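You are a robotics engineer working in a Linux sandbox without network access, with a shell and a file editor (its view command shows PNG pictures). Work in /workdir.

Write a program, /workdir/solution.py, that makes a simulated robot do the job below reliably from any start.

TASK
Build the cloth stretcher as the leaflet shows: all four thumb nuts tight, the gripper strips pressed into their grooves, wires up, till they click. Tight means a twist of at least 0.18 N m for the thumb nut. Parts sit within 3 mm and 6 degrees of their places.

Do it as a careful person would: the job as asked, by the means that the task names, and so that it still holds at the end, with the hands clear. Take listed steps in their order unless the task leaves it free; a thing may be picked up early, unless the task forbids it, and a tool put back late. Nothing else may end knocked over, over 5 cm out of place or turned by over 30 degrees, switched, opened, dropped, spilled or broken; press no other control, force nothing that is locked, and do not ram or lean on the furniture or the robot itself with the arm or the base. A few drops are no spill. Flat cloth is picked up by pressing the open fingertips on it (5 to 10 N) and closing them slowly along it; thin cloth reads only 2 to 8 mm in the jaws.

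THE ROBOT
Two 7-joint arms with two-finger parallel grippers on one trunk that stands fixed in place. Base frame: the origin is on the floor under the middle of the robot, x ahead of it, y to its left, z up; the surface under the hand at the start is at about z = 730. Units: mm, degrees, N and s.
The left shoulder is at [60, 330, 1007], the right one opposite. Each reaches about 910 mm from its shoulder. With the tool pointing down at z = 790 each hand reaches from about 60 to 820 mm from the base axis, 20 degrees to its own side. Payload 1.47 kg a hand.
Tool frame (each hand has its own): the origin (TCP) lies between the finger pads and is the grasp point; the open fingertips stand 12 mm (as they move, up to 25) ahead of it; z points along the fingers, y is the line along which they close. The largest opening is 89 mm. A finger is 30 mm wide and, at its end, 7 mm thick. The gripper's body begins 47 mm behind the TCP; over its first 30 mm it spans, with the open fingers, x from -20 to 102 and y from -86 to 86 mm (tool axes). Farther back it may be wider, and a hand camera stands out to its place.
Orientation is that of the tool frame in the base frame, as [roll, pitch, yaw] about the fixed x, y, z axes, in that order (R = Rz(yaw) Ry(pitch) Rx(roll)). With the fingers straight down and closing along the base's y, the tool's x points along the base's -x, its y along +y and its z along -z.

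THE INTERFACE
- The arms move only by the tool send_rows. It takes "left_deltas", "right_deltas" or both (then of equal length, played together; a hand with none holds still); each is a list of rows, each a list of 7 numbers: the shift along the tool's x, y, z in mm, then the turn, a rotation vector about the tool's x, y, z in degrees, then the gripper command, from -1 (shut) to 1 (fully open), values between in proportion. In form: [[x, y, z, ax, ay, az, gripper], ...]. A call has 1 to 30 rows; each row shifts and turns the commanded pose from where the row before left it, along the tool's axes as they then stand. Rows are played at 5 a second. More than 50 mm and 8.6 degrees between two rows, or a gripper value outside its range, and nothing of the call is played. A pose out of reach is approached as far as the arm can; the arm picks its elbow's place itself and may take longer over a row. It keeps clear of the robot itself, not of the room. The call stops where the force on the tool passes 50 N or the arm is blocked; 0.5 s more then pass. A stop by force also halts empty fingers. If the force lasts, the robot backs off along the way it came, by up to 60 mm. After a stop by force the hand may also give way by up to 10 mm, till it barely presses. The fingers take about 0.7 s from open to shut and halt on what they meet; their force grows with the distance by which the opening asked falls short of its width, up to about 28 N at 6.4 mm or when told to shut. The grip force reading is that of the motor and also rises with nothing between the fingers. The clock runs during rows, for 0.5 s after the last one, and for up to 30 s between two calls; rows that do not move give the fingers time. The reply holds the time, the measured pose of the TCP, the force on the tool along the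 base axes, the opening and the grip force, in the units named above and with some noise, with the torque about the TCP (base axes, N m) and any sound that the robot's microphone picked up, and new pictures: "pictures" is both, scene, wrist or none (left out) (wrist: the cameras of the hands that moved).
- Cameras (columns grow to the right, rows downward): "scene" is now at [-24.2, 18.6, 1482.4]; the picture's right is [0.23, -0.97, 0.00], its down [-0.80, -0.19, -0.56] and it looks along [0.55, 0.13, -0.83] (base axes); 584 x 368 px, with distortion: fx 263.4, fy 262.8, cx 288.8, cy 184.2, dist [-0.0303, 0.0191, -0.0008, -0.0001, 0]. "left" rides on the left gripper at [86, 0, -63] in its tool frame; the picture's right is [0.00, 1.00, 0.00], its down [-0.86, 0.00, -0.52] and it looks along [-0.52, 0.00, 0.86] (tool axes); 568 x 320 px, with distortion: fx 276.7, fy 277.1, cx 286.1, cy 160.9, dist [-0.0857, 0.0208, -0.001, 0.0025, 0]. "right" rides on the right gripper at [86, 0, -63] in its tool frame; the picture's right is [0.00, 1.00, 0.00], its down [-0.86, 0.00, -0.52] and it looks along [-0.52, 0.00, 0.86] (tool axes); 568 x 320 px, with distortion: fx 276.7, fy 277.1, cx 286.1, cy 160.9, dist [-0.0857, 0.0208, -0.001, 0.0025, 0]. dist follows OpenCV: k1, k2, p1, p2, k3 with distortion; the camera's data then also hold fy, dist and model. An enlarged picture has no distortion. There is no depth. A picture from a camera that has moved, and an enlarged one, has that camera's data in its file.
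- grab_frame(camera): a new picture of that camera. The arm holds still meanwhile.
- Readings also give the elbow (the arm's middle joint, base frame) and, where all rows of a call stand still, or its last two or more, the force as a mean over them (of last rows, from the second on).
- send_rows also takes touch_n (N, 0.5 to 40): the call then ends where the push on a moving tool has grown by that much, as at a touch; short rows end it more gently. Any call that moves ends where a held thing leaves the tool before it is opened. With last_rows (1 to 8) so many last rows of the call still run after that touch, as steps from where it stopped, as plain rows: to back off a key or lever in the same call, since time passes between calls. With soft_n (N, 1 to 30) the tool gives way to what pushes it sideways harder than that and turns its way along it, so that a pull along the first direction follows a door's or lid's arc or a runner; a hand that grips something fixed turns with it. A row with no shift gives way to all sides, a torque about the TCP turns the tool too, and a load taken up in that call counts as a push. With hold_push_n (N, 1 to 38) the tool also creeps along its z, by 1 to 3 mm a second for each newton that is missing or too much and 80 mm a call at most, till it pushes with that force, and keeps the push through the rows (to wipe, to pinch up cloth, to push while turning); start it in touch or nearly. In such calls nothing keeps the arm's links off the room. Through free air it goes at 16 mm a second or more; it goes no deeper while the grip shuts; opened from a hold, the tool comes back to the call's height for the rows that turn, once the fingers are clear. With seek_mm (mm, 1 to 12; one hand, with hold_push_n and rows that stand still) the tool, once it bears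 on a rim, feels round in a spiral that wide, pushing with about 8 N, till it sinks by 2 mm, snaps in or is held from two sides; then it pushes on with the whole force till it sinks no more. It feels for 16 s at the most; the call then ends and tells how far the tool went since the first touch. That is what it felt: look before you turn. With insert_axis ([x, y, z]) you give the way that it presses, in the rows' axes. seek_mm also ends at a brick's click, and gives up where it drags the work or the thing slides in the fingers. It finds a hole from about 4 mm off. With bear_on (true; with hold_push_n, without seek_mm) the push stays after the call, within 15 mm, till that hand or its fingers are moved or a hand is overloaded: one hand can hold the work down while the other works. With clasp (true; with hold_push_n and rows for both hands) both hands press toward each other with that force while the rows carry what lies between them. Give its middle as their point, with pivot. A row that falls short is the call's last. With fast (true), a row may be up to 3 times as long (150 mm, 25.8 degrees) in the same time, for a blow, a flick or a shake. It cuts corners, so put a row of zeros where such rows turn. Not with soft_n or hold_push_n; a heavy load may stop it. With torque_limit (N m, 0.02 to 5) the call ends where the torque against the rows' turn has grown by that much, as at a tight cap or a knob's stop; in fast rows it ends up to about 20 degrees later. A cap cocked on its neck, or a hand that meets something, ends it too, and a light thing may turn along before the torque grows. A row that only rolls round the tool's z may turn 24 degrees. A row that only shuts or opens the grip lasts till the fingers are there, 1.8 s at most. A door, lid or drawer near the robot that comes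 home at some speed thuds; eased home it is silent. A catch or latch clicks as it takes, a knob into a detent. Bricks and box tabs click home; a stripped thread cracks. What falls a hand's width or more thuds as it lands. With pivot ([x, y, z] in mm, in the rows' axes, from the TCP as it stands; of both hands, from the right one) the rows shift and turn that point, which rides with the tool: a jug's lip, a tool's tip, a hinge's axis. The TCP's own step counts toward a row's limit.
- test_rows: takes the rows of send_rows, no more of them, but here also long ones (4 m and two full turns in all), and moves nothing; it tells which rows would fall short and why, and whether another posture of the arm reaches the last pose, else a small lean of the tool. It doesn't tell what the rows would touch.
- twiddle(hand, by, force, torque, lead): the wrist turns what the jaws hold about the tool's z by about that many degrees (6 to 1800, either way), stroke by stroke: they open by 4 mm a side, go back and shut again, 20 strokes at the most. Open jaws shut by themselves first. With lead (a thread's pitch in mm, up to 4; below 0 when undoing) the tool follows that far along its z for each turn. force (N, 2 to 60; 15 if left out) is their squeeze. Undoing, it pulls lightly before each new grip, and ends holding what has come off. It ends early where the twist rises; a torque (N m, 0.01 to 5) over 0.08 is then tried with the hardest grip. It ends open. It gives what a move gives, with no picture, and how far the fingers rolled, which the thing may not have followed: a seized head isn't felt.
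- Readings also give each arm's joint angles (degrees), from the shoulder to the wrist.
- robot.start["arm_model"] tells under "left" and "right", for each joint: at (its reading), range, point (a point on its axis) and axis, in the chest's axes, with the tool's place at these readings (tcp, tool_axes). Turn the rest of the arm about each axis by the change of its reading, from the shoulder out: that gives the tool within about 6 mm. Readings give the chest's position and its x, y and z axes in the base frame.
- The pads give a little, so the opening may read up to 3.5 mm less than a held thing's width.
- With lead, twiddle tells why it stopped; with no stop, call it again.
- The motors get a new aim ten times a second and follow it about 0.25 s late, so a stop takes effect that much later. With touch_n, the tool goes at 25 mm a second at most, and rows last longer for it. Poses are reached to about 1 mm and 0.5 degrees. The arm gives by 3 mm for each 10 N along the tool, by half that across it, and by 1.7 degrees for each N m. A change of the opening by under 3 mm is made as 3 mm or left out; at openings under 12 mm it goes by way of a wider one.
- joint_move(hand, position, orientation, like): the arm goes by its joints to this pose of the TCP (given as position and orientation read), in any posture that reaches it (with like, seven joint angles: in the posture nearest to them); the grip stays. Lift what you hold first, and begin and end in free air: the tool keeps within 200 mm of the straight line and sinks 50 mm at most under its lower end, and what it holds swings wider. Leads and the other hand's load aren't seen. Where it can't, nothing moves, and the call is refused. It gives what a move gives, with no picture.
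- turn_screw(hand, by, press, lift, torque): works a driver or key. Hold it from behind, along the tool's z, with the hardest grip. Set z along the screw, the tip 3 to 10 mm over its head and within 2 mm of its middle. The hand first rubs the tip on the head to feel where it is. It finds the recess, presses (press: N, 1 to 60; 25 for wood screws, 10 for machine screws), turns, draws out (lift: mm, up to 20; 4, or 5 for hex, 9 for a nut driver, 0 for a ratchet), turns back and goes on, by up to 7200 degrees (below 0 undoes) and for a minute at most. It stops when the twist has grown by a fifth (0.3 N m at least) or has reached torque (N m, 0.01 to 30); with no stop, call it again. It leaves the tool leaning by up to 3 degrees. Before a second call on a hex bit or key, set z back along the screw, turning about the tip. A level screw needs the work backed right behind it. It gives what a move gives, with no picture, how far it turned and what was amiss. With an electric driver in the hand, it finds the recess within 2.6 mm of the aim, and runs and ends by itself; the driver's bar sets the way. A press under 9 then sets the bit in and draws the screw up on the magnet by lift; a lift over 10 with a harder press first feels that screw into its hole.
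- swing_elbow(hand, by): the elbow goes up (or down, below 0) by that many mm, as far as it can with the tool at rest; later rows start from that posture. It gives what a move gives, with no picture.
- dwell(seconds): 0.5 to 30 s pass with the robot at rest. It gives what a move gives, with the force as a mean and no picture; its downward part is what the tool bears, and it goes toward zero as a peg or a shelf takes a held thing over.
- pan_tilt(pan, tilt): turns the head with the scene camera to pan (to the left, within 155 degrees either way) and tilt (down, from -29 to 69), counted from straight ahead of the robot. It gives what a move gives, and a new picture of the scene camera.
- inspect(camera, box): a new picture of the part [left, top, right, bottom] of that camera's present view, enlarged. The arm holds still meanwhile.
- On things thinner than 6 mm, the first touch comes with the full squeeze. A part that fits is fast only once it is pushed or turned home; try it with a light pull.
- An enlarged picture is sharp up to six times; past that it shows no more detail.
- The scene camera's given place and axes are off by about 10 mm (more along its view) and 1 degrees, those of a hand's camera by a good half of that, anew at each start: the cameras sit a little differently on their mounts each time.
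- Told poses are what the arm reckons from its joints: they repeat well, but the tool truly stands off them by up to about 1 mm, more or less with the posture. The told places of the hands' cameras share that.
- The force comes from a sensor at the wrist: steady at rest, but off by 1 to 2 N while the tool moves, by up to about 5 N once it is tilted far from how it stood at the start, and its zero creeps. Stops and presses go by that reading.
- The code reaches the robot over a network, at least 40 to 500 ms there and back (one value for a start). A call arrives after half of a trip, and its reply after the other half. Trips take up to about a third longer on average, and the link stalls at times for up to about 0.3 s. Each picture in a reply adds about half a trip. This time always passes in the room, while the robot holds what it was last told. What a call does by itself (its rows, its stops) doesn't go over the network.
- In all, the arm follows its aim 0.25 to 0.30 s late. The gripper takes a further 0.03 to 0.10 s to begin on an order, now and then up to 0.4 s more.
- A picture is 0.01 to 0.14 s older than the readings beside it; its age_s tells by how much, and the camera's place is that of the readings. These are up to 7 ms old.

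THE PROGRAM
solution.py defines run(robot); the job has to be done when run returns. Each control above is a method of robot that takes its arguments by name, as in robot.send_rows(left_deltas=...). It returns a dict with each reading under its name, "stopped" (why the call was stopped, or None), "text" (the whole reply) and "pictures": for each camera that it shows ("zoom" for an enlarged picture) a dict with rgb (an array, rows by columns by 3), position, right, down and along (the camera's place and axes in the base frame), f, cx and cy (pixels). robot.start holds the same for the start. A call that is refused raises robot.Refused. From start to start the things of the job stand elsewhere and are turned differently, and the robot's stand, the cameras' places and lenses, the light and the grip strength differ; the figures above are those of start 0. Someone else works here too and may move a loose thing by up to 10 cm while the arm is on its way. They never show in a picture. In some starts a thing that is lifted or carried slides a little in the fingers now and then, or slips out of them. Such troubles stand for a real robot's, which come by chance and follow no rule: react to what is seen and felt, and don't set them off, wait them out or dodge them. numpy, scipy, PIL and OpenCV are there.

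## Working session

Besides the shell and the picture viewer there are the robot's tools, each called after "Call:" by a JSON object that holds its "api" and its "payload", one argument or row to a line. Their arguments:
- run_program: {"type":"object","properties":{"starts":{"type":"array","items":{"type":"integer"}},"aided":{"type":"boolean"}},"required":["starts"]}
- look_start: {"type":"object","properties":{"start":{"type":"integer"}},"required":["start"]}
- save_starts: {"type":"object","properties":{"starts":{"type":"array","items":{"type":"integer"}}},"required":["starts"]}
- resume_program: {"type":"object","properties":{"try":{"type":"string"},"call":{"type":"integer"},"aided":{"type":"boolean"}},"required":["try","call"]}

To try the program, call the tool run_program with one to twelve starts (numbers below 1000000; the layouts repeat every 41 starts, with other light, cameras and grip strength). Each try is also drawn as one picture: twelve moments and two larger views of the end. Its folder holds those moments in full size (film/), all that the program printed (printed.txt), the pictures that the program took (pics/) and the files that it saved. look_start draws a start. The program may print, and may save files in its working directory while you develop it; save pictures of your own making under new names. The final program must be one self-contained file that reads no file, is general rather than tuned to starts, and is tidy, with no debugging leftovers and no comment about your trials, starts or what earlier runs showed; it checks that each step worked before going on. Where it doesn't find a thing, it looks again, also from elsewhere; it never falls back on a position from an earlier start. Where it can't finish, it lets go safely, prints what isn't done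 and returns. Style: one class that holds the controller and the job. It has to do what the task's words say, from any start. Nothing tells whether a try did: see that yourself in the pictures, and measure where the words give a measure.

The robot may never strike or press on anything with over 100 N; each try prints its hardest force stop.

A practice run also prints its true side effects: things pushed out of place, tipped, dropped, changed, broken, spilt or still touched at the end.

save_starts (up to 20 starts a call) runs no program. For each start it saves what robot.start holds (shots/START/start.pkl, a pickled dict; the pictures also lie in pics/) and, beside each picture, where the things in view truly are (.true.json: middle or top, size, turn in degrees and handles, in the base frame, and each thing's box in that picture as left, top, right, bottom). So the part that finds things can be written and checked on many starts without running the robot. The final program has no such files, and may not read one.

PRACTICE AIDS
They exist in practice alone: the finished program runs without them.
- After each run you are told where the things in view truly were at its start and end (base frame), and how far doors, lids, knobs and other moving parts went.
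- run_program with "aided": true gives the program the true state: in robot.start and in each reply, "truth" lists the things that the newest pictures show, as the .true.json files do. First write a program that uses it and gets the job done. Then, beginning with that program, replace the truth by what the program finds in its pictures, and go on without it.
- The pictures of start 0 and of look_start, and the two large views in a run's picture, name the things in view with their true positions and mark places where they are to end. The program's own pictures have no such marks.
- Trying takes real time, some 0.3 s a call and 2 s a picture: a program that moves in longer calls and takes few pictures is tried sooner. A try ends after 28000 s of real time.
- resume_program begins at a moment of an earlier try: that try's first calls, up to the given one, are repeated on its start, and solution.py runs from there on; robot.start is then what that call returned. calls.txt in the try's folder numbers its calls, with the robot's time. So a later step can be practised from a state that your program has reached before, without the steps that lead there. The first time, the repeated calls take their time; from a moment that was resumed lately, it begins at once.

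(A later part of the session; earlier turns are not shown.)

```bash
cd /workdir; sed -n 288,375p src/00_head.py; cat src/20_see.py
```

```text
    for x, low, high, radius in shape.posts:
        sight = eye - (x, 0, (low + high) / 2)
        if norm(sight[:2]) > max(1.5 * radius, .2 * abs(sight[2])):
            out = unit(sight * (1, 1, 0))
            back = radius / norm(sight[:2])
            for s in (-1, 1):
                side = back * out + s * np.sqrt(1 - back ** 2) * np.cross(UP, out)
                points.append(radius * side + (x, 0, 0) + np.linspace(low + 2, high - 2, int((high - low) / 2.5))[:, None] * UP)
                tangents.append(np.tile(UP, (len(points[-1]), 1)))
    return np.concatenate(points), np.concatenate(tangents)


# ---------------------------------------------------------------- pictures

def told_camera(picture):
    u, _, v = np.linalg.svd(np.array([picture['right'], picture['down'], picture['along']], float).T)
    return frame(u @ v, picture['position'])


def project(picture, points):
    """Pixels of points given in the camera's frame; those behind or far beside it land far outside."""
    x, y = np.clip(points[..., :2] / np.maximum(points[..., 2:], 1e-3), -2, 2).reshape(-1, 2).T
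    if 'dist' in picture:
        k1, k2, p1, p2, k3 = picture['dist']
        r2 = x * x + y * y
        radial = 1 + r2 * (k1 + r2 * (k2 + r2 * k3))
        x, y = x * radial + 2 * p1 * x * y + p2 * (r2 + 2 * x * x), y * radial + p1 * (r2 + 2 * y * y) + 2 * p2 * x * y
    pixels = np.c_[x * picture['f'] + picture['cx'], y * picture.get('fy', picture['f']) + picture['cy']]
    return np.where(points[..., 2:] > 5, pixels.reshape(points.shape[:-1] + (2,)), -1e4)


def within(picture, pixels, margin=3):
    height, width = picture['rgb'].shape[:2]
    return ((pixels > margin - .5) & (pixels < (width - .5 - margin, height - .5 - margin))).all(-1)


def sample(image, pixels):
    return cv2.remap(image, pixels.astype(np.float32), None, cv2.INTER_LINEAR, borderMode=cv2.BORDER_REPLICATE)


def silhouette(picture, camera, solids):
    """1 where one of the placed boxes shows in the picture, else 0."""
    mask = np.zeros(picture['rgb'].shape[:2], np.uint8)
    signs = np.array(list(itertools.product((-1, 1), repeat=3)))
    for middle, axes, half in zip(*solids):
        corners = apply(inverse(camera), middle + (signs * half) @ axes.T)
        if corners[:, 2].min() > 10:
            cv2.fillConvexPoly(mask, cv2.convexHull(project(picture, corners).clip(-5000, 5000).astype(np.int32)), 1)
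    return mask


def bar_matches(image, length, width, pitch):
    """The best match of a bar, brighter than its surroundings, at each cell of a map, and its heading."""
    rows, columns = image.shape
    side = int(np.hypot(rows, columns))
    long, wide, band = (2 * int(size / pitch / 2) + 1 for size in (length, width, 7))
    best, headings = np.full(image.shape, -1, np.float32), np.zeros(image.shape, np.float32)
    for angle in np.linspace(0, 180, 2 if length == width < 50 else 45, endpoint=False):
        warp = cv2.getRotationMatrix2D((columns / 2, rows / 2), angle, 1)
        warp[:, 2] += (side - columns) / 2, (side - rows) / 2
        turned = cv2.warpAffine(image, warp, (side, side))
        inside, flank, cap = (cv2.blur(turned, size) for size in ((long, wide), (long, band), (band, wide)))
        match = inside.copy()
        for beside, size, axis in ((flank, wide, 0), (cap, long, 1)):
            one, other = (np.roll(beside, s * ((size + band) // 2 + int(7 / pitch)), axis) for s in (-1, 1))
            match -= .12 * (one + other) + .22 * np.maximum(one, other)
        match = cv2.warpAffine(match, warp, (columns, rows), flags=cv2.INTER_LINEAR | cv2.WARP_INVERSE_MAP)
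        headings[match > best] = angle
        best = np.maximum(best, match)
    return best, headings


def edges_near(view, pixels, normals, reach):
    """Offsets and strengths of the colour edges along each normal, within reach pixels."""
    level = int(np.clip(np.ceil(np.log2(reach / 16)), 0, 4))
    if level not in view.cache:
        view.cache[level] = cv2.GaussianBlur(view.picture['rgb'].astype(np.float32), (0, 0), .8 * 1.6 ** level)
    step = .6 * 1.7 ** level
    offsets = step * np.arange(-int(reach / step) - 2, int(reach / step) + 3)
    line = pixels[:, None] + offsets[:, None] * normals[:, None]
    aside = (normals[:, ::-1] * (1, -1))[:, None] * 1.2 * 1.5 ** level
    profile = sum(sample(view.cache[level], line + k * aside) for k in (-1, 0, 1)) / 3
    slope = np.linalg.norm(profile[:, 2:] - profile[:, :-2], axis=2)
    before, middle, after = slope[:, :-2], slope[:, 1:-1], slope[:, 2:]
    peak = (middle >= before) & (middle > after)
    fine = .5 * (before - after) / np.minimum(before - 2 * middle + after, -1e-9)
    return offsets[2:-2] + step * np.where(peak, fine, 0), peak * middle / (np.linalg.norm(profile[:, 2:-2], axis=2) + 70), step

    # ------------------------------------------------------------ taking pictures

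    def snap(self, camera, box=None, station=None):
        """A view: a picture with the poses of the hands. Views from one stand share a station."""
        if box is None:
            picture = self.call('grab_frame', camera=camera)['pictures'][camera]
        else:
            picture = self.call('inspect', camera=camera, box=[int(round(edge)) for edge in box])['pictures']['zoom']
        tools = {hand: self.tool(hand) for hand in HANDS}
        stand = told_camera(picture)
        if camera in HANDS:
            self.told_mount.setdefault(camera, inverse(tools[camera]) @ stand)
            stand = tools[camera] = stand @ inverse(self.told_mount[camera])
        else:
            self.scene_pose = stand
        limbs = [pair for hand in HANDS if hand != camera for pair in self.limbs(hand)]
        return Record(picture=picture, camera=camera, stand=stand, tools=tools, limbs=limbs, cache={},
                      widths={hand: self.width(hand) for hand in HANDS}, station=station or Record(pose=np.eye(4), kind='error'))

    def limbs(self, hand):
        """The forearm and the upper arm, as they may hide things."""
        elbow = self.elbow(hand, None)
        links = limb(apply(self.tool(hand), (0, 0, -WRIST_BACK)), elbow), limb(elbow, self.shoulder[hand])
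        return [(where, spans + [[-25], [25]]) for where, spans in links]

    def lens(self, camera):
        """A camera's pose on its hand, as told and then corrected."""
        return self.told_mount[camera] @ self.mount[camera].pose

    def camera_of(self, view, steady=False):
        """The camera's pose; steady leaves out the arm's error, which a held part shares."""
        return view.stand @ (np.eye(4) if steady else view.station.pose) @ self.lens(view.camera)

    def zoom_on(self, camera, points, margin=8., station=None, most=6.):
        """An enlarged view of the place of these points, or None if they are out of sight."""
        lens = self.robot.start['pictures'][camera]
        height, width = lens['rgb'].shape[:2]
        pose = (self.tool(camera) if camera in HANDS else self.scene_pose) @ self.lens(camera)
        local = apply(inverse(pose), np.reshape(points, (-1, 3)))
        pixels = project(lens, local)
        seen = within(lens, pixels, -60)
        if not within(lens, pixels).any():
            return None
        room = margin * lens['f'] / local[seen, 2].min()
        low, high = np.maximum(pixels[seen].min(0) - room, 0), np.minimum(pixels[seen].max(0) + room, (width, height))
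        size = np.array([width, height]) * min(1, max(1 / most, *(high - low) / (width, height)))
        corner = np.clip((low + high - size) / 2, 0, (width, height) - size)
        return self.snap(camera, np.r_[corner, corner + size], station)

    def tiles(self, camera):
        """The camera's whole view as four enlarged pictures."""
        height, width = self.robot.start['pictures'][camera]['rgb'].shape[:2]
        station = Record(pose=np.eye(4), kind='error')
        return [self.snap(camera, np.array([x, y, x + .53, y + .53]) * (width, height, width, height), station)
                for x in (0, .47) for y in (0, .47)]

    @staticmethod
    def about(toward):
        """Directions to look from, each with a cost for straying from this one."""
        return [(aim, angle_between(aim, toward) / 12) for aim in (unit(toward), *SIGHT_LINES)]

    def viewpoint(self, hand, target, distance, aims, twist=None, across=None, beside=()):
        """The best pose from which the hand's camera sees the target, from one of the aims (direction, cost)."""
        mount, now = self.lens(hand), self.polar(hand, self.tool(hand))
        bearing = heading(target - self.shoulder[hand])
        options = []
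        for (aim, cost), roll in itertools.product(aims, range(-150, 151, 15)):
            axes = swing(-UP, -aim) @ turn(z=bearing + roll - 90) @ FINGERS_DOWN
            pose = frame(axes[:3, :3], target + distance * aim) @ inverse(mount)
            polar = self.polar(hand, pose)
            cost += self.strain(hand, pose) + ((lean / 34) ** 4 if (lean := norm(polar[3:5])) < 52 else np.inf)
            cost += abs(polar[5] - now[5]) / 150 if twist is None else abs(polar[5] - twist) / 20
            if across is not None:
                cost += 3 * (1 - (axes[:3, 0] @ across) ** 2)
            options.append((cost, len(options), pose, aim))
        room = self.obstacles(extra=beside or self.whole_arm(OTHER[hand], self.rest_pose(OTHER[hand]), 10))
        for cost, _, pose, aim in sorted(options):
            if cost < np.inf and self.clearance(hand, pose, room) > 25:
                return Record(pose=pose, cost=cost, hand=hand, aim=aim)
        return Record(pose=None, cost=np.inf, hand=hand, aim=UP)

    def best_viewpoint(self, *wishes, **options):
        return min((self.viewpoint(hand, *wishes, **options) for hand in HANDS), key=lambda stand: stand.cost)

    # ------------------------------------------------------------ fitting models to pictures

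    def visible(self, view, part, others):
        """The part's edge points and tangents that show in the view, in the robot's frame."""
        pose = self.pose_of(part, view.tools)
        camera = self.camera_of(view, part.carrier == view.camera)
        points, tangents = outline(part.shape, apply(inverse(pose), camera[:3, 3]))
        points, tangents = apply(pose, points), tangents @ pose[:3, :3].T
        solids = [(self.pose_of(other, view.tools), other.shape.solid if other is part else other.shape.bulk) for other in others]
        keep = self.in_sight(view, camera, points, solids) & (abs((unit(points - camera[:3, 3]) * tangents).sum(1)) < .97)
        return points[keep], tangents[keep], camera

    @staticmethod
    def in_sight(view, camera, points, solids):
        """Which points show in the view, past these solids and the arms."""
        keep = within(view.picture, project(view.picture, apply(inverse(camera), points)), 4)
        hands = [(view.tools[hand], gripper_boxes(view.widths[hand])[:8 if hand == view.camera else 13] + [[-1.5, 0, -1], [1.5, 0, 1.5]])
                 for hand in HANDS]
        if keep.any():
            keep[keep] = ~hidden(points[keep], camera[:3, 3], placed(*solids, *hands, *view.limbs))
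        return keep

    def bystanders(self, parts):
        """These parts and the known ones near enough to hide them."""
        return parts + [other for other in self.parts if not any(other is part for part in parts) and other.sure
                        and (other.carrier in HANDS or any(apart(self.pose_of(other), self.pose_of(part))[0] < 300 for part in parts))]

    def fit(self, views, parts, free, reaches=(5, 3, 1.8, 1, .7)):
        """Moves the free frames, given as (frame, six sigmas), till the parts' edges lie on those in the views.

        Returns the share of each part's visible edge points that found an edge, and their number.
        """
        others = self.bystanders(parts)
        slots = {id(thing): 6 * k for k, (thing, _) in enumerate(free)}
        sigma = np.concatenate([np.array(s, float) for _, s in free] + [[]])
        moved = np.concatenate([np.r_[thing.pose[:3, 3], rotation_of(thing.pose)] * (thing.kind == 'error') for thing, _ in free] + [[]])
        for reach in reaches:
            tracks = [self.track(view, part, others, reach, slots) for view in views for part in parts]
            tracks = [track for track in tracks if track]
            step = np.zeros(len(sigma))
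            for narrow in (.7, .45, .3):
                normal, pull = np.diag(sigma ** -2.), -moved / sigma ** 2
                for track in tracks:
                    miss = track.offsets - (track.jacobian @ step[track.columns])[:, None]
                    spread = max(narrow * reach * track.scale, .8)
                    likely = np.minimum(track.strengths, .08) ** .7 * np.exp(-.5 * (miss / spread) ** 2)
                    pick = np.arange(len(miss)), likely.argmax(1)
                    track.miss, track.strength = miss[pick], track.strengths[pick]
                    weight = np.clip(track.strength / .03 - .15, 0, 1) / (1 + (2 * track.miss / spread) ** 2) ** 2
                    weight = weight / (.8 + .3 * track.scale + .3 * spread) ** 2
                    weighted = track.jacobian.T * weight
                    normal[np.ix_(track.columns, track.columns)] += weighted @ track.jacobian
                    pull[track.columns] += weighted @ track.offsets[pick]
                step = np.linalg.solve(normal, pull) if len(sigma) else step
            moved += step
            for thing, _ in free:
                thing.pose = nudged(thing.pose, step[slots[id(thing)]:][:6])
        results = []
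        for part in parts:
            hits = np.concatenate([np.clip(t.strength / .015 - .4, 0, 1) * (abs(t.miss) < .7 + .35 * t.scale)
                                   for t in tracks if t.part is part] + [[]])
            results.append(Record(share=hits.sum() / max(len(hits), 1), count=len(hits), evidence=(hits - .4).sum()))
        return results

    def search(self, views, part, axes, sigma):
        """Tries many steps of a part, of about sigma along and round these axes, and takes the best by edges and colour."""
        basis = np.kron(np.eye(2), axes) * sigma
        others, reach = self.bystanders([part]), 2 * max(sigma[:3]) + 3
        tracks = [track for view in views if (track := self.track(view, part, others, reach, {id(part): 0}))]
        borders = [self.colour_border(track) for track in tracks]
        chance, best = np.random.default_rng(0), np.zeros((1, 6))
        for spread, blur in ((1, 3), (.4, 1.8), (.2, 1.2), (.1, .8)):
            steps = np.repeat(best, 1200 // len(best), 0)
            steps = np.r_[best, steps + spread * chance.standard_normal(steps.shape)]
            score = -(steps ** 2).sum(1) * (1 + .005 * sum(len(track.strengths) for track in tracks))
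            for track, border in zip(tracks, borders):
                width = max(blur * track.scale / track.pitch, 1)
                edges = cv2.GaussianBlur(ramp(track.strengths, .005, .07) ** .7, (0, 1), width, borderType=cv2.BORDER_CONSTANT)
                profile = (np.tanh(2.5 * width * edges) + 1.5 * border).astype(np.float32)
                across = np.float32(track.jacobian @ basis / track.pitch) @ np.float32(steps.T) + (profile.shape[1] - 1) / 2
                down = np.repeat(np.arange(len(profile), dtype=np.float32)[:, None], len(steps), 1)
                score += cv2.remap(profile, across, down, cv2.INTER_LINEAR).sum(0)
            best = steps[np.argsort(-score)[:30]]
        part.pose = nudged(part.pose, basis @ best[0])
        return score.max() / max(1, sum(len(track.strengths) for track in tracks))

    def colour_border(self, track):
        """How well the part's colour ends at each offset from the points of its silhouette."""
        view, part, count = track.view, track.part, track.strengths.shape[1]
        mask = silhouette(view.picture, track.camera, placed((self.pose_of(part, view.tools), part.shape.solid)))
        before, after = (np.float32(sample(mask, (track.pixels + s * 3 * track.scale * track.normals)[:, None])) for s in (-1, 1))
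        line = track.pixels[:, None] + track.pitch * (np.arange(count) - (count - 1) / 2)[:, None] * track.normals[:, None]
        half = int(5 * track.scale / track.pitch) + 1
        colour = sample(self.colours(view)[part.shape.colour], line)
        return (before - after) * cv2.filter2D(colour, -1, np.r_[np.ones(half), 0, -np.ones(half)][None] / half, borderType=cv2.BORDER_REPLICATE)

    def track(self, view, part, others, reach, slots):
        """The picture's edges near a part's edge points, and how those points move with the free frames."""
        points, tangents, camera = self.visible(view, part, others)
        if len(points) < 3:
            return None
        local = apply(inverse(camera), points)
        pixels = project(view.picture, local)
        slopes = np.stack([project(view.picture, local + .1 * axis) - pixels for axis in camera[:3, :3]], 2) * 10
        normals = unit((slopes @ tangents[..., None])[..., 0])[:, ::-1] * (1, -1)
        gradient = (normals[:, None] @ slopes)[:, 0]
        scale = view.picture['f'] / np.median(local[:, 2])
        offsets, strengths, pitch = edges_near(view, pixels, normals, max(3., 1.3 * reach * scale))
        pose, own = self.pose_of(part, view.tools), part.carrier == view.camera
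        chain = [(part, pose, 1), (self.mount[view.camera], camera, -1)]
        if not own:
            chain.append((view.station, view.stand @ view.station.pose, -1))
        if part.carrier == 'base':
            chain.append((self.base, self.base.pose, 1))
        columns, blocks = [], [np.zeros((len(points), 0))]
        for thing, where, sign in chain:
            if id(thing) in slots:
                axes = where[:3, :3] @ thing.pose[:3, :3].T
                columns += range(slots[id(thing)], slots[id(thing)] + 6)
                blocks += [sign * gradient @ axes, sign * np.radians(np.cross(points - where[:3, 3], gradient) @ axes)]
        return Record(part=part, view=view, camera=camera, pixels=pixels, normals=normals, offsets=offsets, strengths=strengths,
                      scale=scale, pitch=pitch, columns=np.array(columns, int), jacobian=np.concatenate(blocks, axis=1))

    @staticmethod
    def stations(views, sigma=(.4, .4, .4, .05, .05, .05), but_last=True):
        """The arm's small errors at each stand, as free frames; the last stand is the reference."""
        found = list({id(view.station): view.station for view in views}.values())
        return [(station, sigma) for station in (found[:-1] if but_last else found)]

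    @staticmethod
    def new_part(kind, pose):
        return Record(kind=kind, shape=SHAPES[kind], pose=pose, carrier=None, sure=False, fast=False, place=None, score=1.)
```

```bash
cd /workdir; sed -n 1,260p src/30_find.py
```

```text
    # ------------------------------------------------------------ finding things

    def colours(self, view):
        """How much each pixel looks like each colour of the kit, from 0 to 1."""
        if 'colours' not in view.cache:
            smooth = cv2.GaussianBlur(view.picture['rgb'].astype(np.float32), (0, 0), .9)
            log, glare = np.log(smooth + 3), ramp(smooth[..., 0], 205, 250)
            if view.camera not in self.white:
                neutral = log[(np.ptp(log, axis=2) < .3) & (log[..., 1] >= np.percentile(log[..., 1], 60))]
                self.white[view.camera] = np.median(neutral - neutral[:, 1:2], axis=0)
            red, light, blue = cv2.split(log - self.white[view.camera] * (1 - glare[..., None]))
            red, warm = red - light, red - blue
            mat = warm < -.4
            light = light - (np.median(light[mat]) + .72 if mat.mean() > .05 else np.percentile(light, 80))
            reddish = ramp(red - .52 * warm, -.012, .012)
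            view.cache['colours'] = {
                'pale': ramp(warm + .16 * glare, .2, .28) * ramp(red - .33 * warm + .05 * glare, -.085, -.045) * (1 - reddish),
                'brown': ramp(red, .07, .15) * reddish * ramp(light, .45, .15),
                'black': ramp(light, -.1, -.7) * ramp(warm, -.3, -.2) * ramp(warm, .3, .2),
                'grey': ramp(warm, -.2, -.05) * ramp(warm, .4, .3) * (.2 + ramp(warm, -.05, .25) + 1.3 * ramp(light, .1, -.9)),
                'blue': ramp(warm, -.2, -.35), 'wood': ramp(warm, .1, .4), 'vivid': ramp(red, .6, .8)}
        return view.cache['colours']

    def overhead(self, views, colour, cells, height, masked=()):
        """A map of one colour at a height above the table, each cell from the view that has it most centrally."""
        points = np.dstack([cells, np.full(cells.shape[:2], self.table + height)])
        result, nearest = np.zeros(cells.shape[:2], np.float32), np.full(cells.shape[:2], 1.)
        for view in views:
            camera = self.camera_of(view)
            pixels = project(view.picture, apply(inverse(camera), points))
            off_centre = abs(2 * pixels / view.picture['rgb'].shape[1::-1] - 1).max(2)
            hands = [(view.tools[hand], gripper_boxes(view.widths[hand]) + [[-5], [5]]) for hand in HANDS]
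            free = 1 - silhouette(view.picture, camera, placed(*hands, *masked))
            result = np.where(off_centre < nearest, sample(self.colours(view)[colour] * free, pixels), result)
            nearest = np.minimum(nearest, off_centre)
        return result

    def sightings(self, views, kind, middle, span, count, masked=()):
        """Likely poses of a kind of part within span (x, y) of middle, by colour and size, the best first."""
        shape = SHAPES[kind]
        pitch = 4 if kind == 'base' else 2
        x, y = (np.arange(c - s, c + s, pitch) for c, s in zip(middle, span))
        cells = np.dstack(np.meshgrid(x, y))
        low, high = (self.overhead(views, shape.colour, cells, 5 + share * shape.size[2], masked) for share in (.25, .9))
        image, scales = (np.minimum(low, high) * 2 + low + high) / 4, (.95, 1, 1.05, 1.1) if kind == 'base' else (1,)
        match, headings = max((bar_matches(image, *scale * shape.size[:2] - (4, 3), pitch) for scale in scales), key=lambda maps: maps[0].max())
        found = []
        while len(found) < count and match.max() > .2:
            cell = np.unravel_index(match.argmax(), match.shape)
            pose = shift(*cells[cell], self.table + 6) @ turn(z=headings[cell])
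            found.append(Spot(pose, match[cell]))
            offset = abs((cells - cells[cell]) @ pose[:2, :2])
            match[(offset < (.6 * shape.size[0], 9 if kind == 'cheek' else .6 * shape.size[1] + 4)).all(2)] = 0
        return found

    def clues(self, view, kind):
        """Four maps of a view: a kind's colour, patches of it that no known part explains, and unexplained edges with their angle doubled."""
        shape, picture, camera = SHAPES[kind], view.picture, self.camera_of(view)
        covers = [(view.tools[hand], gripper_boxes(view.widths[hand]) + [[-4], [4]]) for hand in HANDS]
        covers += [(part.pose, part.shape.bulk + [[-2], [2]]) for part in self.loose()]
        alike = [(self.pose_of(part), part.shape.bulk + [[-1], [1]]) for part in self.built() if part.shape.colour in LOOK_ALIKES[shape.colour]]
        free, unexplained = (1 - silhouette(picture, camera, placed(*solids)) for solids in (covers, covers + alike))
        colour, scale = self.colours(view)[shape.colour].clip(0, 1) * free, picture['f'] / max(norm((camera - self.base.pose)[:3, 3]), 200)
        small, large = (cv2.morphologyEx(colour * unexplained, cv2.MORPH_OPEN, np.ones((int(size * scale) | 1,) * 2))
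                        for size in (7, 1.6 * shape.size[1:].max()))
        log = np.log(cv2.GaussianBlur(picture['rgb'].astype(np.float32), (0, 0), .8) + 35)
        dx, dy = (1000 * cv2.Sobel(log, -1, *order) for order in ((1, 0), (0, 1)))
        grain = max(np.median(np.hypot(dx, dy).max(2)), 35)
        edges = cv2.Canny(np.int16(dx), np.int16(dy), 2 * grain, 3.5 * grain, L2gradient=True) // 255 * free
        for part in [self.mat, *self.built()]:
            points, tangents, _ = self.visible(view, part, self.built())
            dashes = project(picture, apply(inverse(camera), points[:, None] + tangents[:, None] * [[-5], [5]]))
            cv2.polylines(edges, list(np.int32(dashes.round())), False, 0, 3)
        doubled = unit(np.dstack([(dy * dy - dx * dx).sum(2), -2 * (dx * dy).sum(2)])) * edges[..., None]
        return Record(view=view, camera=camera, scale=scale, maps=np.dstack([colour, small - large, doubled]).astype(np.float32))

    @staticmethod
    def support(clues, shape, states, blur):
        """How well the clues, blurred by some mm, show a part in each state (middle, roll, pitch, yaw), and show it end where it should."""
        lines = ((0, 0),) if blur > 6 or shape.colour == 'black' else ((0, 0), (1, 1), (1, -1), (-1, 1), (-1, -1))
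        marks = np.float32([[(x, y, z) for x in (-1.35, -.92, -.6, -.3, 0, .3, .6, .92, 1.35)] for y, z in lines] * shape.size / 2)
        points = np.einsum('nij,lkj->nlki', np.float32(Rotation.from_euler('xyz', states[:, 3:], degrees=True).as_matrix()), marks)
        points, stands = points + np.float32(states[:, None, None, :3]), {}
        for clue in clues:
            pixels = project(clue.view.picture, apply(inverse(clue.camera), points))
            seen = sample(cv2.GaussianBlur(clue.maps, (0, 0), blur * clue.scale), pixels.reshape(1000, -1, 2)).reshape(*pixels.shape[:3], 4)
            colour, patch, cosine, sine = np.moveaxis(seen, -1, 0) * within(clue.view.picture, pixels)
            x, y = np.moveaxis(unit(pixels[:, :, -1:] - pixels[:, :, :1]), -1, 0)
            edge = 2.5 * blur * clue.scale * (cosine * (x * x - y * y) + sine * 2 * x * y)
            edge = ramp(edge[:, 0], 0, 1.5) if len(lines) == 1 else 1.5 * ramp(edge[:, 1:], 0, 1).mean(1)
            vote = np.minimum(1.5 * colour[:, 0], 1) * edge * (shape.colour != 'black') + .7 * patch[:, 0]
            stands[id(clue.view.station)] = np.maximum(stands.get(id(clue.view.station), 0), vote)
        votes = sum(stands.values()) / len(stands)
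        return votes[:, 1:-1].mean(1) - .25 * votes[:, [0, -1]].sum(1)

    def triangulate(self, views, kind, middle, span, count):
        """Likely poses of a kind of part at any height and slope, from views from several stands."""
        def distinct(count, room):
            left, found = match.copy(), []
            for _ in range(count):
                found.append(left.argmax())
                offset = (states - states[found[-1]])[:, :3] @ (turn(z=states[found[-1], 5]))[:3, :3]
                same = (abs(offset) < (room * shape.size[0] / 60 + 8, room, room)).all(1)
                left[same & ((abs(wrap(states[:, 5] - states[found[-1], 5], 180)) < room / 2) | (kind == 'nut'))] = -1
            return found

        if len({id(view.station) for view in views}) < 2:
            return []
        shape, chance, clues = SHAPES[kind], np.random.default_rng(0), [self.clues(view, kind) for view in views]
        states = chance.uniform(np.r_[np.subtract(middle, span), self.table + 6, -90, -40, -90],
                                np.r_[np.add(middle, span), self.table + 135, 90, 40, 90], (150000, 6))
        match = self.support(clues, shape, states, 9) * self.on_table(states[:, :3])
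        for blur, spread, seeds in ((7, 1, 150), (4, .6, 60), (2.5, .3, 30), (1.5, .15, 12)):
            states = np.repeat(states[distinct(seeds, 12)], 12000 // seeds, 0)
            ways = np.c_[np.cos(np.radians(states[:, 5])), np.sin(np.radians(states[:, 5])), np.zeros((len(states), 4))]
            states += spread * (chance.normal(0, (7, 7, 7, 50, 5, 5), states.shape) + ways * chance.normal(0, shape.size[0] / 8, (len(states), 1)))
            match = self.support(clues, shape, states, blur) * self.on_table(states[:, :3])
        return [Spot(frame(Rotation.from_euler('xyz', states[k, 3:] * (kind != 'nut'), degrees=True).as_matrix(), states[k, :3]), match[k], True)
                for k in distinct(count, 20) if match[k] > .12]

    def on_table(self, points):
        return inside(apply(inverse(self.mat.pose), points), TABLE_TOP)

    def ground(self, point):
        """The height of the base, the mat or the table under a point."""
        return self.table + max((height for thing, height in ((self.mat, 8), (self.base, 26))
                                 if (abs(apply(inverse(thing.pose), point)[:2]) < thing.shape.size[:2] / 2).all()), default=0)

    def rested(self, kind, spot, roll):
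        """A part at a spot, rolled about its length; on the ground unless the spot is aloft."""
        part = self.new_part(kind, spot.pose @ turn(x=roll) @ shift(*-SHAPES[kind].middle))
        if not spot.aloft:
            part.pose[2, 3] += self.ground(spot.pose[:3, 3]) - lowest(part.pose, part.shape.bulk)
        return part

    def tint(self, views, part):
        """How far the part's place in the views has the part's colour."""
        values, others = [], self.bystanders([part])[1:]
        for view in views:
            camera, points = self.camera_of(view), apply(self.pose_of(part, view.tools), part.shape.filling)
            colour = sample(self.colours(view)[part.shape.colour], project(view.picture, apply(inverse(camera), points[None])))[0]
            values += list(colour[self.in_sight(view, camera, points, [(self.pose_of(other, view.tools), other.shape.solid) for other in others])])
        return float(np.clip(values, 0, 1).mean()) if values else 0.

    def showing(self, views, point, room):
        """The views that may show something within room of the point."""
        local = [apply(inverse(self.camera_of(view)), point) for view in views]
        return [view for view, p in zip(views, local)
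                if within(view.picture, project(view.picture, p), -room * view.picture['f'] / max(p[2], 1))]

    def candidates(self, views, kind, spots, rolls, flat=False):
        """Parts fitted at each spot in each roll, with scores from 0 to 1."""
        found = []
        for spot, roll in itertools.product(spots, rolls):
            part = self.rested(kind, spot, roll)
            near = self.showing(views, spot.pose[:3, 3], part.shape.size[0] / 2)
            sigma = (12, 4, 4, 12, 3, 3) if spot.aloft else (11 if kind == 'strip' else 6, 4, 2.5, 5, 2, 2)
            sigma = (4, 4, 3, 14, 14, 1) if kind == 'nut' else sigma
            part.likeness = self.search(near, part, spot.pose[:3, :3], (4, .6, .5, .1, .1, 1) if flat else sigma)
            part.fit = self.fit(near, [part], [(part, (1, 1, .7, .1, .1, 1) if flat else (3, 3, 2, 6, 6, 3))],
                                (1.2, 1) if flat else (2.5, 1.8, 1.2, 1))[0]
            part.tint, part.match = self.tint(near, part), spot.match
            part.score = min(part.fit.share * (1.25 if kind == 'nut' else 1), 1) * ramp(part.tint, .2, .65) * ramp(part.fit.count, 10, 30)
            found.append(part)
        return found

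    def find_leaflet(self, view):
        """Finds the leaflet behind the mat by the pattern of its drawings, as something to keep clear of."""
        wood = cv2.GaussianBlur(self.colours(view)['wood'], (0, 0), 2.5)
        x, y = np.meshgrid(np.arange(120, 380, 3.), np.arange(-200, 200, 3.))
        feet = apply(self.mat.pose, np.c_[x.ravel(), y.ravel(), 0 * x.ravel()])
        options = []
        for angle in range(-30, 31, 2):
            axes = (self.mat.pose @ turn(z=angle))[:3, :3]
            drawn, blank = (sample(wood, project(view.picture, apply(inverse(self.camera_of(view)), feet[:, None] + spots @ axes.T)))
                            for spots in (DRAWN, BLANK))
            match = drawn.mean(1) - blank.mean(1)
            options.append((match.max(), angle, frame(axes, feet[match.argmax()])))
        match, _, pose = max(options)
        return Record(pose=pose, boxes=LEAFLET) if match > .15 else None

    def lock_on(self, views, error):
        """Finds the base in views from one stand and sets an error frame of theirs so that it shows in its known place."""
        base, known, stand = self.base, self.base.pose, views[0].stand
        spots = self.sightings(views, 'base', known[:2, 3], (230, 230), 1)
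        if not spots:
            raise Trouble('the base is not in sight')
        start = shift(*(spots[0].pose - known)[:2, 3]) @ known
        sight, options = start[:3, 3] - self.camera_of(views[0])[:3, 3], []
        for depth in (-.025, 0, .025):
            base.pose = shift(*depth * sight) @ start
            self.search(views, base, swing(UP, sight)[:3, :3], (3, 3, 6, .7, .7, 1))
            result = self.fit(views, [base], [(base, (5, 5, 8, 1, 1, 1))], (3, 2, 1.3, 1))[0]
            options.append((result.evidence, depth, base.pose))
        base.pose = known
        error.pose = inverse(stand) @ known @ inverse(max(options)[2]) @ stand @ error.pose
        return max(options)[0]

    def scene_views(self):
        """The table in enlarged pictures from the head."""
        middle, station = self.base.pose[:3, 3], Record(pose=np.eye(4), kind='error')
        return [view for x, y in itertools.product((-110, 200), (-520, -200, 120, 440))
                if (view := self.zoom_on('scene', middle + [(x + a, y + b, 0) for a in (-160, 160) for b in (-165, 165)], station=station))]

    def find_parts(self, views, kinds, middle, span, least=.45):
        """Adds the loose parts that the views show, as many of each kind as are missing."""
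        for kind in kinds:
            missing = len(PLACES[kind]) - sum(part.kind == kind for part in self.parts)
            masked = [(self.pose_of(part), part.shape.solid) for part in self.parts if part.carrier not in HANDS]
            masked += [(f.pose, f.boxes) for f in self.fixtures if f.boxes is LEAFLET]
            spots = self.sightings(views, kind, middle, span, missing + (10 if kind in ('strip', 'cheek') else 4), masked)
            spots += [Spot(self.mat.pose @ shift(0, y)) for y in STANDS if kind == 'cheek']
            found = self.candidates(views, kind, spots, (0, 90, 25, -25) if kind == 'strip' else (0,))
            aloft = (self.identify(views, kind, spot) for spot in self.triangulate(views, kind, middle, span, missing + 4))
            found += itertools.islice((part for part in aloft if part.fit.share > .68 and part.score > .6), missing)
            found = [part for part in found if self.noted(self.mirages, kind, part.pose) < 2
                     and self.on_table(apply(part.pose, [part.shape.middle]))]
            for part in sorted(found, key=lambda part: -part.score - (part.match if kind == 'nut' else 0)):
                if missing and part.score > least and gap(placed((part.pose, part.shape.solid)), placed(*masked)) > -5:
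                    self.parts.append(part)
                    masked.append((part.pose, part.shape.solid))
                    missing -= 1

    @staticmethod
    def noted(notes, kind, pose):
        """How many of the notes (kind, point) are about this kind of part at this spot."""
        return sum(other == kind and norm(pose[:2, 3] - point[:2]) < 15 for other, point in notes)

    def find_clutter(self, views):
        """Small things of a strong colour that do not belong to the kit, as something to keep clear of."""
        cells = np.dstack(np.meshgrid(np.arange(-200, 380, 3.), np.arange(-760, 620, 3.))) + self.mat.pose[:2, 3]
        masked = [(self.pose_of(part), part.shape.bulk + [[-6], [6]]) for part in self.parts if part.carrier not in HANDS]
        vivid = self.overhead(views, 'vivid', cells, 20, masked + [(f.pose, f.boxes) for f in self.fixtures])
        _, _, stats, middles = cv2.connectedComponentsWithStats((vivid > .5).astype(np.uint8))
        return [Record(pose=shift(*cells[int(row), int(column)], self.table), boxes=boxes((-22, 22, -22, 22, 0, 46)))
                for (_, _, width, height, area), (column, row) in zip(stats, middles) if area > 35 and 6 < min(width, height) <= max(width, height) < 24]

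    def find_seated(self, views):
        """Counts in the parts of the present step that show in their places without being known there."""
        for kind in [kind for kind in PLACES if self.open_places(kind)][:1]:
            for place in self.open_places(kind):
                part = self.new_part(kind, place @ shift(z=4 if kind == 'nut' else 0))
                part.carrier, part.place = 'base', place
                near = self.showing(views, self.pose_of(part)[:3, 3], part.shape.size[0] / 2)
                result = self.fit(near, [part], [(part, (.5, .5, 2 if kind == 'nut' else .5, .2, .2, .2))], (2.5, 1.6, 1))[0]
                self.note('seated?', kind, result, self.tint(near, part))
                if result.share > .7 and self.tint(near, part) > .5 and self.noted(self.mirages, kind, self.pose_of(part)) < 2:
                    part.sure = True
                    self.parts.append(part)

    def take_stock(self, wide, views):
        """Finds the mat, the leaflet, clutter and all loose parts in pictures from the head."""
        self.parts = [part for part in self.parts if part is self.base or part.carrier]
        self.fixtures = [Record(pose=self.mat.pose, boxes=np.r_[self.mat.shape.solid, CHEEK_STANDS])]
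        self.fixtures += filter(None, [self.find_leaflet(wide)])
        self.find_seated(views)
        region = self.mat.pose[:2, 3] + (80, -50), (300, 630)
        self.find_parts(views, self.unseen(), *region)
        self.fixtures += self.find_clutter(views)
        if self.unseen():
```

```bash
cd /workdir; sed -n 261,490p src/30_find.py
```

```text
            self.verify([part for part in self.loose() if part.score < .8])
            self.find_parts(views, self.unseen(), *region)
            self.sweep()

    def speckle(self, views, part, roll):
        """How speckled one long face of a strip looks, or None if no view shows that face."""
        pose = part.pose @ shift(*part.shape.middle) @ turn(x=roll)
        face = np.dstack(np.meshgrid(np.arange(-62, 62, .3), np.arange(-4.5, 4.5, .3), 8 if roll % 180 else 6.5))
        values = []
        for view in views:
            camera = self.camera_of(view)
            if unit(camera[:3, 3] - pose[:3, 3]) @ pose[:3, 2] > .35:
                pixels = project(view.picture, apply(inverse(camera) @ pose, face))
                light = np.log(sample(view.picture['rgb'][..., 1].astype(np.float32), pixels) + 10)
                shown = within(view.picture, pixels).all(0)
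                if shown.sum() > 100:
                    speckle = (cv2.blur(light, (3, 3)) - cv2.blur(light, (11, 3)))[:, shown]
                    values.append(float(np.median([piece.std(1) for piece in np.array_split(speckle, 8, axis=1)])))
        return max(values, default=None)

    def level(self, part):
        """Lays a nearly level part flat if it cannot be leaning on the mat's edge; tells whether it did."""
        middle, axis = apply(part.pose, part.shape.middle), abs(part.pose[2, :3]).argmax()
        up = part.pose[:3, axis] * np.sign(part.pose[2, axis])
        clear = gap(placed((part.pose, part.shape.bulk)), placed((self.mat.pose, self.mat.shape.solid))) > 1
        if angle_between(up, UP) > 14 or not (clear or self.ground(middle) > self.table) or (part.kind == 'nut' and axis != 2):
            return False
        pose = shift(*middle) @ swing(up, UP) @ shift(*-middle) @ part.pose
        drop = lowest(pose, part.shape.bulk) - self.ground(middle)
        if abs(drop) < 5:
            part.pose = shift(z=-drop) @ pose
        return abs(drop) < 5

    def identify(self, views, kind, spot):
        """The part at a spot, in the rest pose that fits the views best."""
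        if kind == 'nut':
            spot = spot._replace(pose=frame(self.mat.pose[:3, :3], spot.pose[:3, 3]))
            poses = [(0, 0), (0, 180), *itertools.product(range(0, 360, 90), (28, 55)), *itertools.product(range(0, 360, 30), [90])]
        else:
            poses = [(0, roll) for roll in ((0, 30, -30, 90) if kind == 'strip' else (0, 30, -30, 90, -90, 180))]
        part = self.best_try(views, kind, [(spot._replace(pose=spot.pose @ turn(z=yaw)), roll) for yaw, roll in poses])
        for _ in range(3 * spot.aloft):
            middle = part.pose @ shift(*part.shape.middle)
            further = self.best_try(views, kind, [(spot._replace(pose=middle), roll) for roll in (0, 180, 25, -25, 90, -90)])
            if further.rank <= part.rank:
                break
            part = further
        return part

    def best_try(self, views, kind, guesses):
        return max((self.try_pose(views, kind, *guess) for guess in guesses), key=lambda part: part.rank)

    def pin_down(self, views, rough):
        """The part at or about a rough pose, on the ground or on other things."""
        def level_spot(part):
            return shift(*apply(part.pose, part.shape.middle)) @ turn(z=heading(part.pose[:3, 0]))

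        kind, spot = rough.kind, level_spot(rough)
        part = self.identify(views, kind, Spot(spot))
        if part.fit.share < (.72 if kind == 'nut' else .8) or part.tint < .6:
            if kind == 'nut':
                further = [(Spot(shift(x, y) @ spot), roll) for x in (-12, 0, 12) for y in (-12, 0, 12) for roll in (0, 180)]
            else:
                further = [(Spot(spot @ shift(x, y) @ turn(z=yaw)), 0)
                           for x in (-55, -28, 0, 28, 55) for y in (-9, 0, 9) for yaw in (-13, -6, 0, 6, 13)]
            lead = self.best_try(views, kind, further)
            spots = [Spot(level_spot(lead)), Spot(rough.pose @ shift(*rough.shape.middle), aloft=True)]
            for finder in self.sightings, self.triangulate:
                spots += finder(views, kind, spot[:2, 3], [rough.shape.size[0] / 2 + 50] * 2, 2)
            flat = self.best_try(views, kind, [(Spot(level_spot(lead) @ shift(0, y)), roll, True) for y in np.arange(-6, 7, 1.5) for roll in (0, 90)])
            part = max(part, lead, flat, *[self.identify(views, kind, spot) for spot in spots], key=lambda part: part.rank)
            part = max(part, self.identify(views, kind, Spot(part.pose @ shift(*part.shape.middle), aloft=True)), key=lambda part: part.rank)
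        part.fit = self.fit(views, [part], [(part, (2, 2, 2, 4, 4, 2)), *self.stations(views)], (1.5, 1, .7, .7))[0]
        leaning, extent = part.pose, corners(part)
        if self.level(part):
            flat = self.fit(views, [part], [(part, (2, 2, .7, .05, .05, 2)), *self.stations(views)], (1.5, 1, .7, .7))[0]
            if flat.share < part.fit.share - .12 and abs(corners(part) - extent).max() > 3:
                part.pose = leaning
        return part

    def try_pose(self, views, kind, spot, roll, flat=False):
        """A part fitted from this spot and roll, with its rank among such tries. A strip's wires tell its upper side."""
        part = self.candidates(views, kind, [spot], [roll], flat)[0]
        ground = [(shift(z=self.table), boxes((-2000, 2000, -2000, 2000, -100, 0))), (self.mat.pose, self.mat.shape.solid)]
        ground += [(self.pose_of(other), other.shape.solid) for other in self.built()]
        body = placed((part.pose, part.shape.solid if kind == 'nut' else part.shape.bulk))
        sunk, afloat = -gap(body, placed(*ground)), gap(body, self.obstacles())
        plausible = (1 - .5 * ramp(sunk, 2.5, 12)) * (1 - .25 * ramp(afloat, 4, 10)) * ramp(part.fit.count, -50, 110)
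        part.rank, part.score = (part.fit.share + part.likeness / 2) * ramp(part.tint, .2, .5) * plausible, part.score * plausible
        if kind == 'strip':
            upper, left, lower, right = (self.speckle(views, part, face) for face in (0, 90, 180, 270))
            if (lower or 0) > WIRY or (upper is not None and upper < WIRY):
                part.pose = part.pose @ shift(z=part.shape.size[2]) @ turn(x=180)
            part.rank -= .3 * (max(left or 0, right or 0) > WIRY) + .1 * (part.pose[2, 2] < -.5)
        return part

    def calibrate(self):
        """Finds the base, then corrects the mounts of all three cameras on it."""
        for pan in (0, 35, -35):
            self.call('pan_tilt', pan=pan, tilt=52)
            wide = self.snap('scene')
            spots = self.sightings([wide], 'base', (550, 0), (450, 750), 1)
            if spots and spots[0].match > .5:
                break
        else:
            raise Trouble('the base is not in sight')
        if pan:
            self.call('pan_tilt', pan=heading(spots[0].pose[:3, 3]), tilt=52)
            self.snap('scene')
        base = self.base = self.new_part('base', shift(z=2) @ spots[0].pose)
        base.sure, self.parts = True, [base]
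        close, options = [self.zoom_on('scene', corners(base), 30)], []
        for yaw in wrap(heading(base.pose[:3, 0]) + np.array([0, 90]), 180):
            base.pose = shift(*base.pose[:3, 3]) @ turn(z=yaw)
            options.append((self.lock_on(close, Record(pose=np.eye(4))), yaw))
        base.pose = shift(*base.pose[:3, 3]) @ turn(z=max(options)[1])
        views = []
        for hand in HANDS:
            self.colours(self.snap(hand))
            for twist, tilt in ((-130, 31), (-45, 0), (45, 31), (130, 0)):
                middle = base.pose[:3, 3]
                toward = (turn(z=heading(middle - self.shoulder[hand]) + twist * SIDE[hand]) @ turn(y=tilt))[:3, 2]
                self.travel(hand, self.viewpoint(hand, middle, 380, self.about(toward), twist * SIDE[hand]).pose)
                views.append(self.zoom_on(hand, corners(base), 40))
                self.lock_on(views[-1:], views[-1].station)
            self.park(hand)
        free = [(base, (30, 30, 3, .2, .2, 5)), *[(self.mount[hand], (6, 6, 9, .6, .6, .6)) for hand in HANDS]]
        if self.fit(views, [base], free + self.stations(views, but_last=False), (2, 1.5, 1, .7, .7))[0].share < .75:
            raise Trouble('the cameras do not agree on the base')
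        base.pose = shift(*base.pose[:3, 3]) @ turn(z=heading(base.pose[:3, 0]))
        self.table = base.pose[2, 3] - 8
        views, error = self.scene_views(), (self.mount['scene'], (10, 10, 15, 1, 1, 1))
        self.lock_on(views, self.mount['scene'])
        self.fit(views, [base], [error], (2, 1.3))
        self.find_mat(views)
        self.fit(views, [base, self.mat], [error, (self.mat, (5, 5, .2, .02, .02, 1))], (3, 2.5, 2, 1.5, 1))
        self.take_stock(self.snap('scene'), views)

    def find_mat(self, views):
        cells = np.dstack(np.meshgrid(np.arange(-300, 300, 3.), np.arange(-600, 600, 3.))) + self.base.pose[:2, 3]
        blue = cv2.morphologyEx(np.uint8(self.overhead(views, 'blue', cells, 8) > .5), cv2.MORPH_OPEN, np.ones((5, 5)))
        if blue.sum() < 3000:
            raise Trouble('the mat is not in sight')
        middle, size, angle = cv2.minAreaRect(np.float32(cells[blue > 0]))
        self.mat = self.new_part('mat', shift(*middle, self.table) @ turn(z=wrap(angle + 90 * (size[0] > size[1]), 180)))
        self.search(views, self.mat, np.eye(3), (4, 4, .1, .01, .01, .4))

    def survey(self):
        """Looks over the whole table anew, with the arms out of the way."""
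        for hand in HANDS:
            self.park(hand)
        views = self.scene_views()
        self.locate_base(views, [(self.base, (3, 3, .3, .02, .02, 1))])
        self.take_stock(self.snap('scene'), views)

    def built(self):
        return [part for part in self.parts if part is self.base or part.carrier == 'base']

    def locate_base(self, views, frames, without=None):
        """Fits the base with all that is on it; if it has been moved, looks for it further afield."""
        base, before, options = self.base, self.base.pose, []
        for sigma in (0, 4, 8):
            base.pose = before
            for spot in self.sightings(views, 'base', before[:2, 3], (260, 260), 1) if sigma == 8 else ():
                yaw = wrap(heading(spot.pose[:3, 0]) - heading(before[:3, 0]), 90)
                base.pose = shift(*(spot.pose - before)[:2, 3]) @ before @ turn(z=yaw)
            if sigma:
                self.search(views, base, np.eye(3), (sigma, sigma, .3, .02, .02, sigma / 3))
            results = self.fit(views, [part for part in self.built() if part is not without], frames, (4, 2.5, 1.5, 1))
            overall = sum(result.share * result.count for result in results) / max(1, sum(result.count for result in results))
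            options.append((max(overall, results[0].share - .1), sigma, base.pose))
            if options[-1][0] > .7:
                return
        share, _, base.pose = max(options)
        if share < .5:
            base.pose = before
            raise Trouble('the base does not show where it was')

    def unseen(self):
        """The kinds of which not all parts are accounted for."""
        return [kind for kind in SEARCH_ORDER if sum(part.kind == kind for part in self.parts) < len(PLACES[kind])]

    def sweep(self):
        """Looks for missing parts with the hand cameras, from above and aslant: about the stretcher first, then all over the table."""
        stations = [apply(self.mat.pose, (x, y, 0)) for y in (-320, 300, -30, -600, 520) for x in (-110, 170)]
        for middle in [self.base.pose[:3, 3] + 40 * UP] + stations:
            views = []
            for toward in ((0, 0, 1), (0, .7, 1), (-.7, 0, 1), (0, -.7, 1)) if self.unseen() else ():
                stand = self.best_viewpoint(middle, 400, self.about(np.array(toward)), across=self.mat.pose[:3, 1])
                if stand.cost < np.inf:
                    self.park(OTHER[stand.hand])
                    self.travel(stand.hand, stand.pose, optional=True)
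                    views += [self.snap(stand.hand)] if views else self.tiles(stand.hand)
            known = len(self.parts)
            if views and norm((middle - self.base.pose[:3, 3])[:2]) < 1:
                self.locate_base(views, [(self.base, (2, 2, .5, .1, .1, .5)), *self.stations(views)])
            self.find_parts(views, self.unseen() if views else (), middle[:2], (230, 260))
            self.verify(self.parts[known:])

    def verify(self, parts):
        for part in parts:
            with contextlib.suppress(Trouble):
                self.examine(part)

    def loose(self, kind=None):
        return [part for part in self.parts if part is not self.base and not part.carrier and kind in (None, part.kind)]

    def examine(self, rough, again=True):
        """Looks closely at a loose part from above and aslant, again if it turns up elsewhere; returns it as it truly lies."""
        kind, middle, along = rough.kind, apply(rough.pose, rough.shape.middle), rough.pose[:3, 0]
        distance, across = (200, None) if kind == 'nut' else (280, along)
        marks, solids = apply(rough.pose, rough.shape.filling[:30]), self.obstacles([rough])
        aims = [(aim, 6 * hidden(marks, middle + distance * aim, solids).mean()) for aim in apply(turn(z=heading(along)), SIGHT_LINES)]
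        above = self.best_viewpoint(middle, distance, [(aim, cost + angle_between(aim, UP) / 12) for aim, cost in aims], across=across)
        parallax = [norm(aim - above.aim if kind == 'nut' else np.cross(aim - above.aim, along)) for aim, _ in aims]
        aims = [(aim, cost + 4 * ramp(step, .65, 0)) for (aim, cost), step in zip(aims, parallax)]
        hand, views = above.hand, []
        self.park(OTHER[hand])
        self.grip[hand] = 1.
        for stand in above, self.viewpoint(hand, middle, distance, aims, across=across):
            self.travel(hand, stand.pose)
            views.append(self.zoom_on(hand, corners(rough), 20 if (again and rough.score > .8) or kind == 'nut' else 60))
        self.parts = [part for part in self.parts if part is not rough]
        part = self.pin_down(views, rough)
        if part.fit.share + part.rank / 2 < 1.38 - .08 * min(self.vain_searches, 3) or not self.on_table(apply(part.pose, [part.shape.middle])):
            self.mirages.append((kind, middle))
            raise Trouble(f'no {kind} lies where one was seen')
        part.sure = True
        self.parts.append(part)
        return self.examine(part, False) if again and norm(apply(part.pose, part.shape.middle) - middle) > 15 else part
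```

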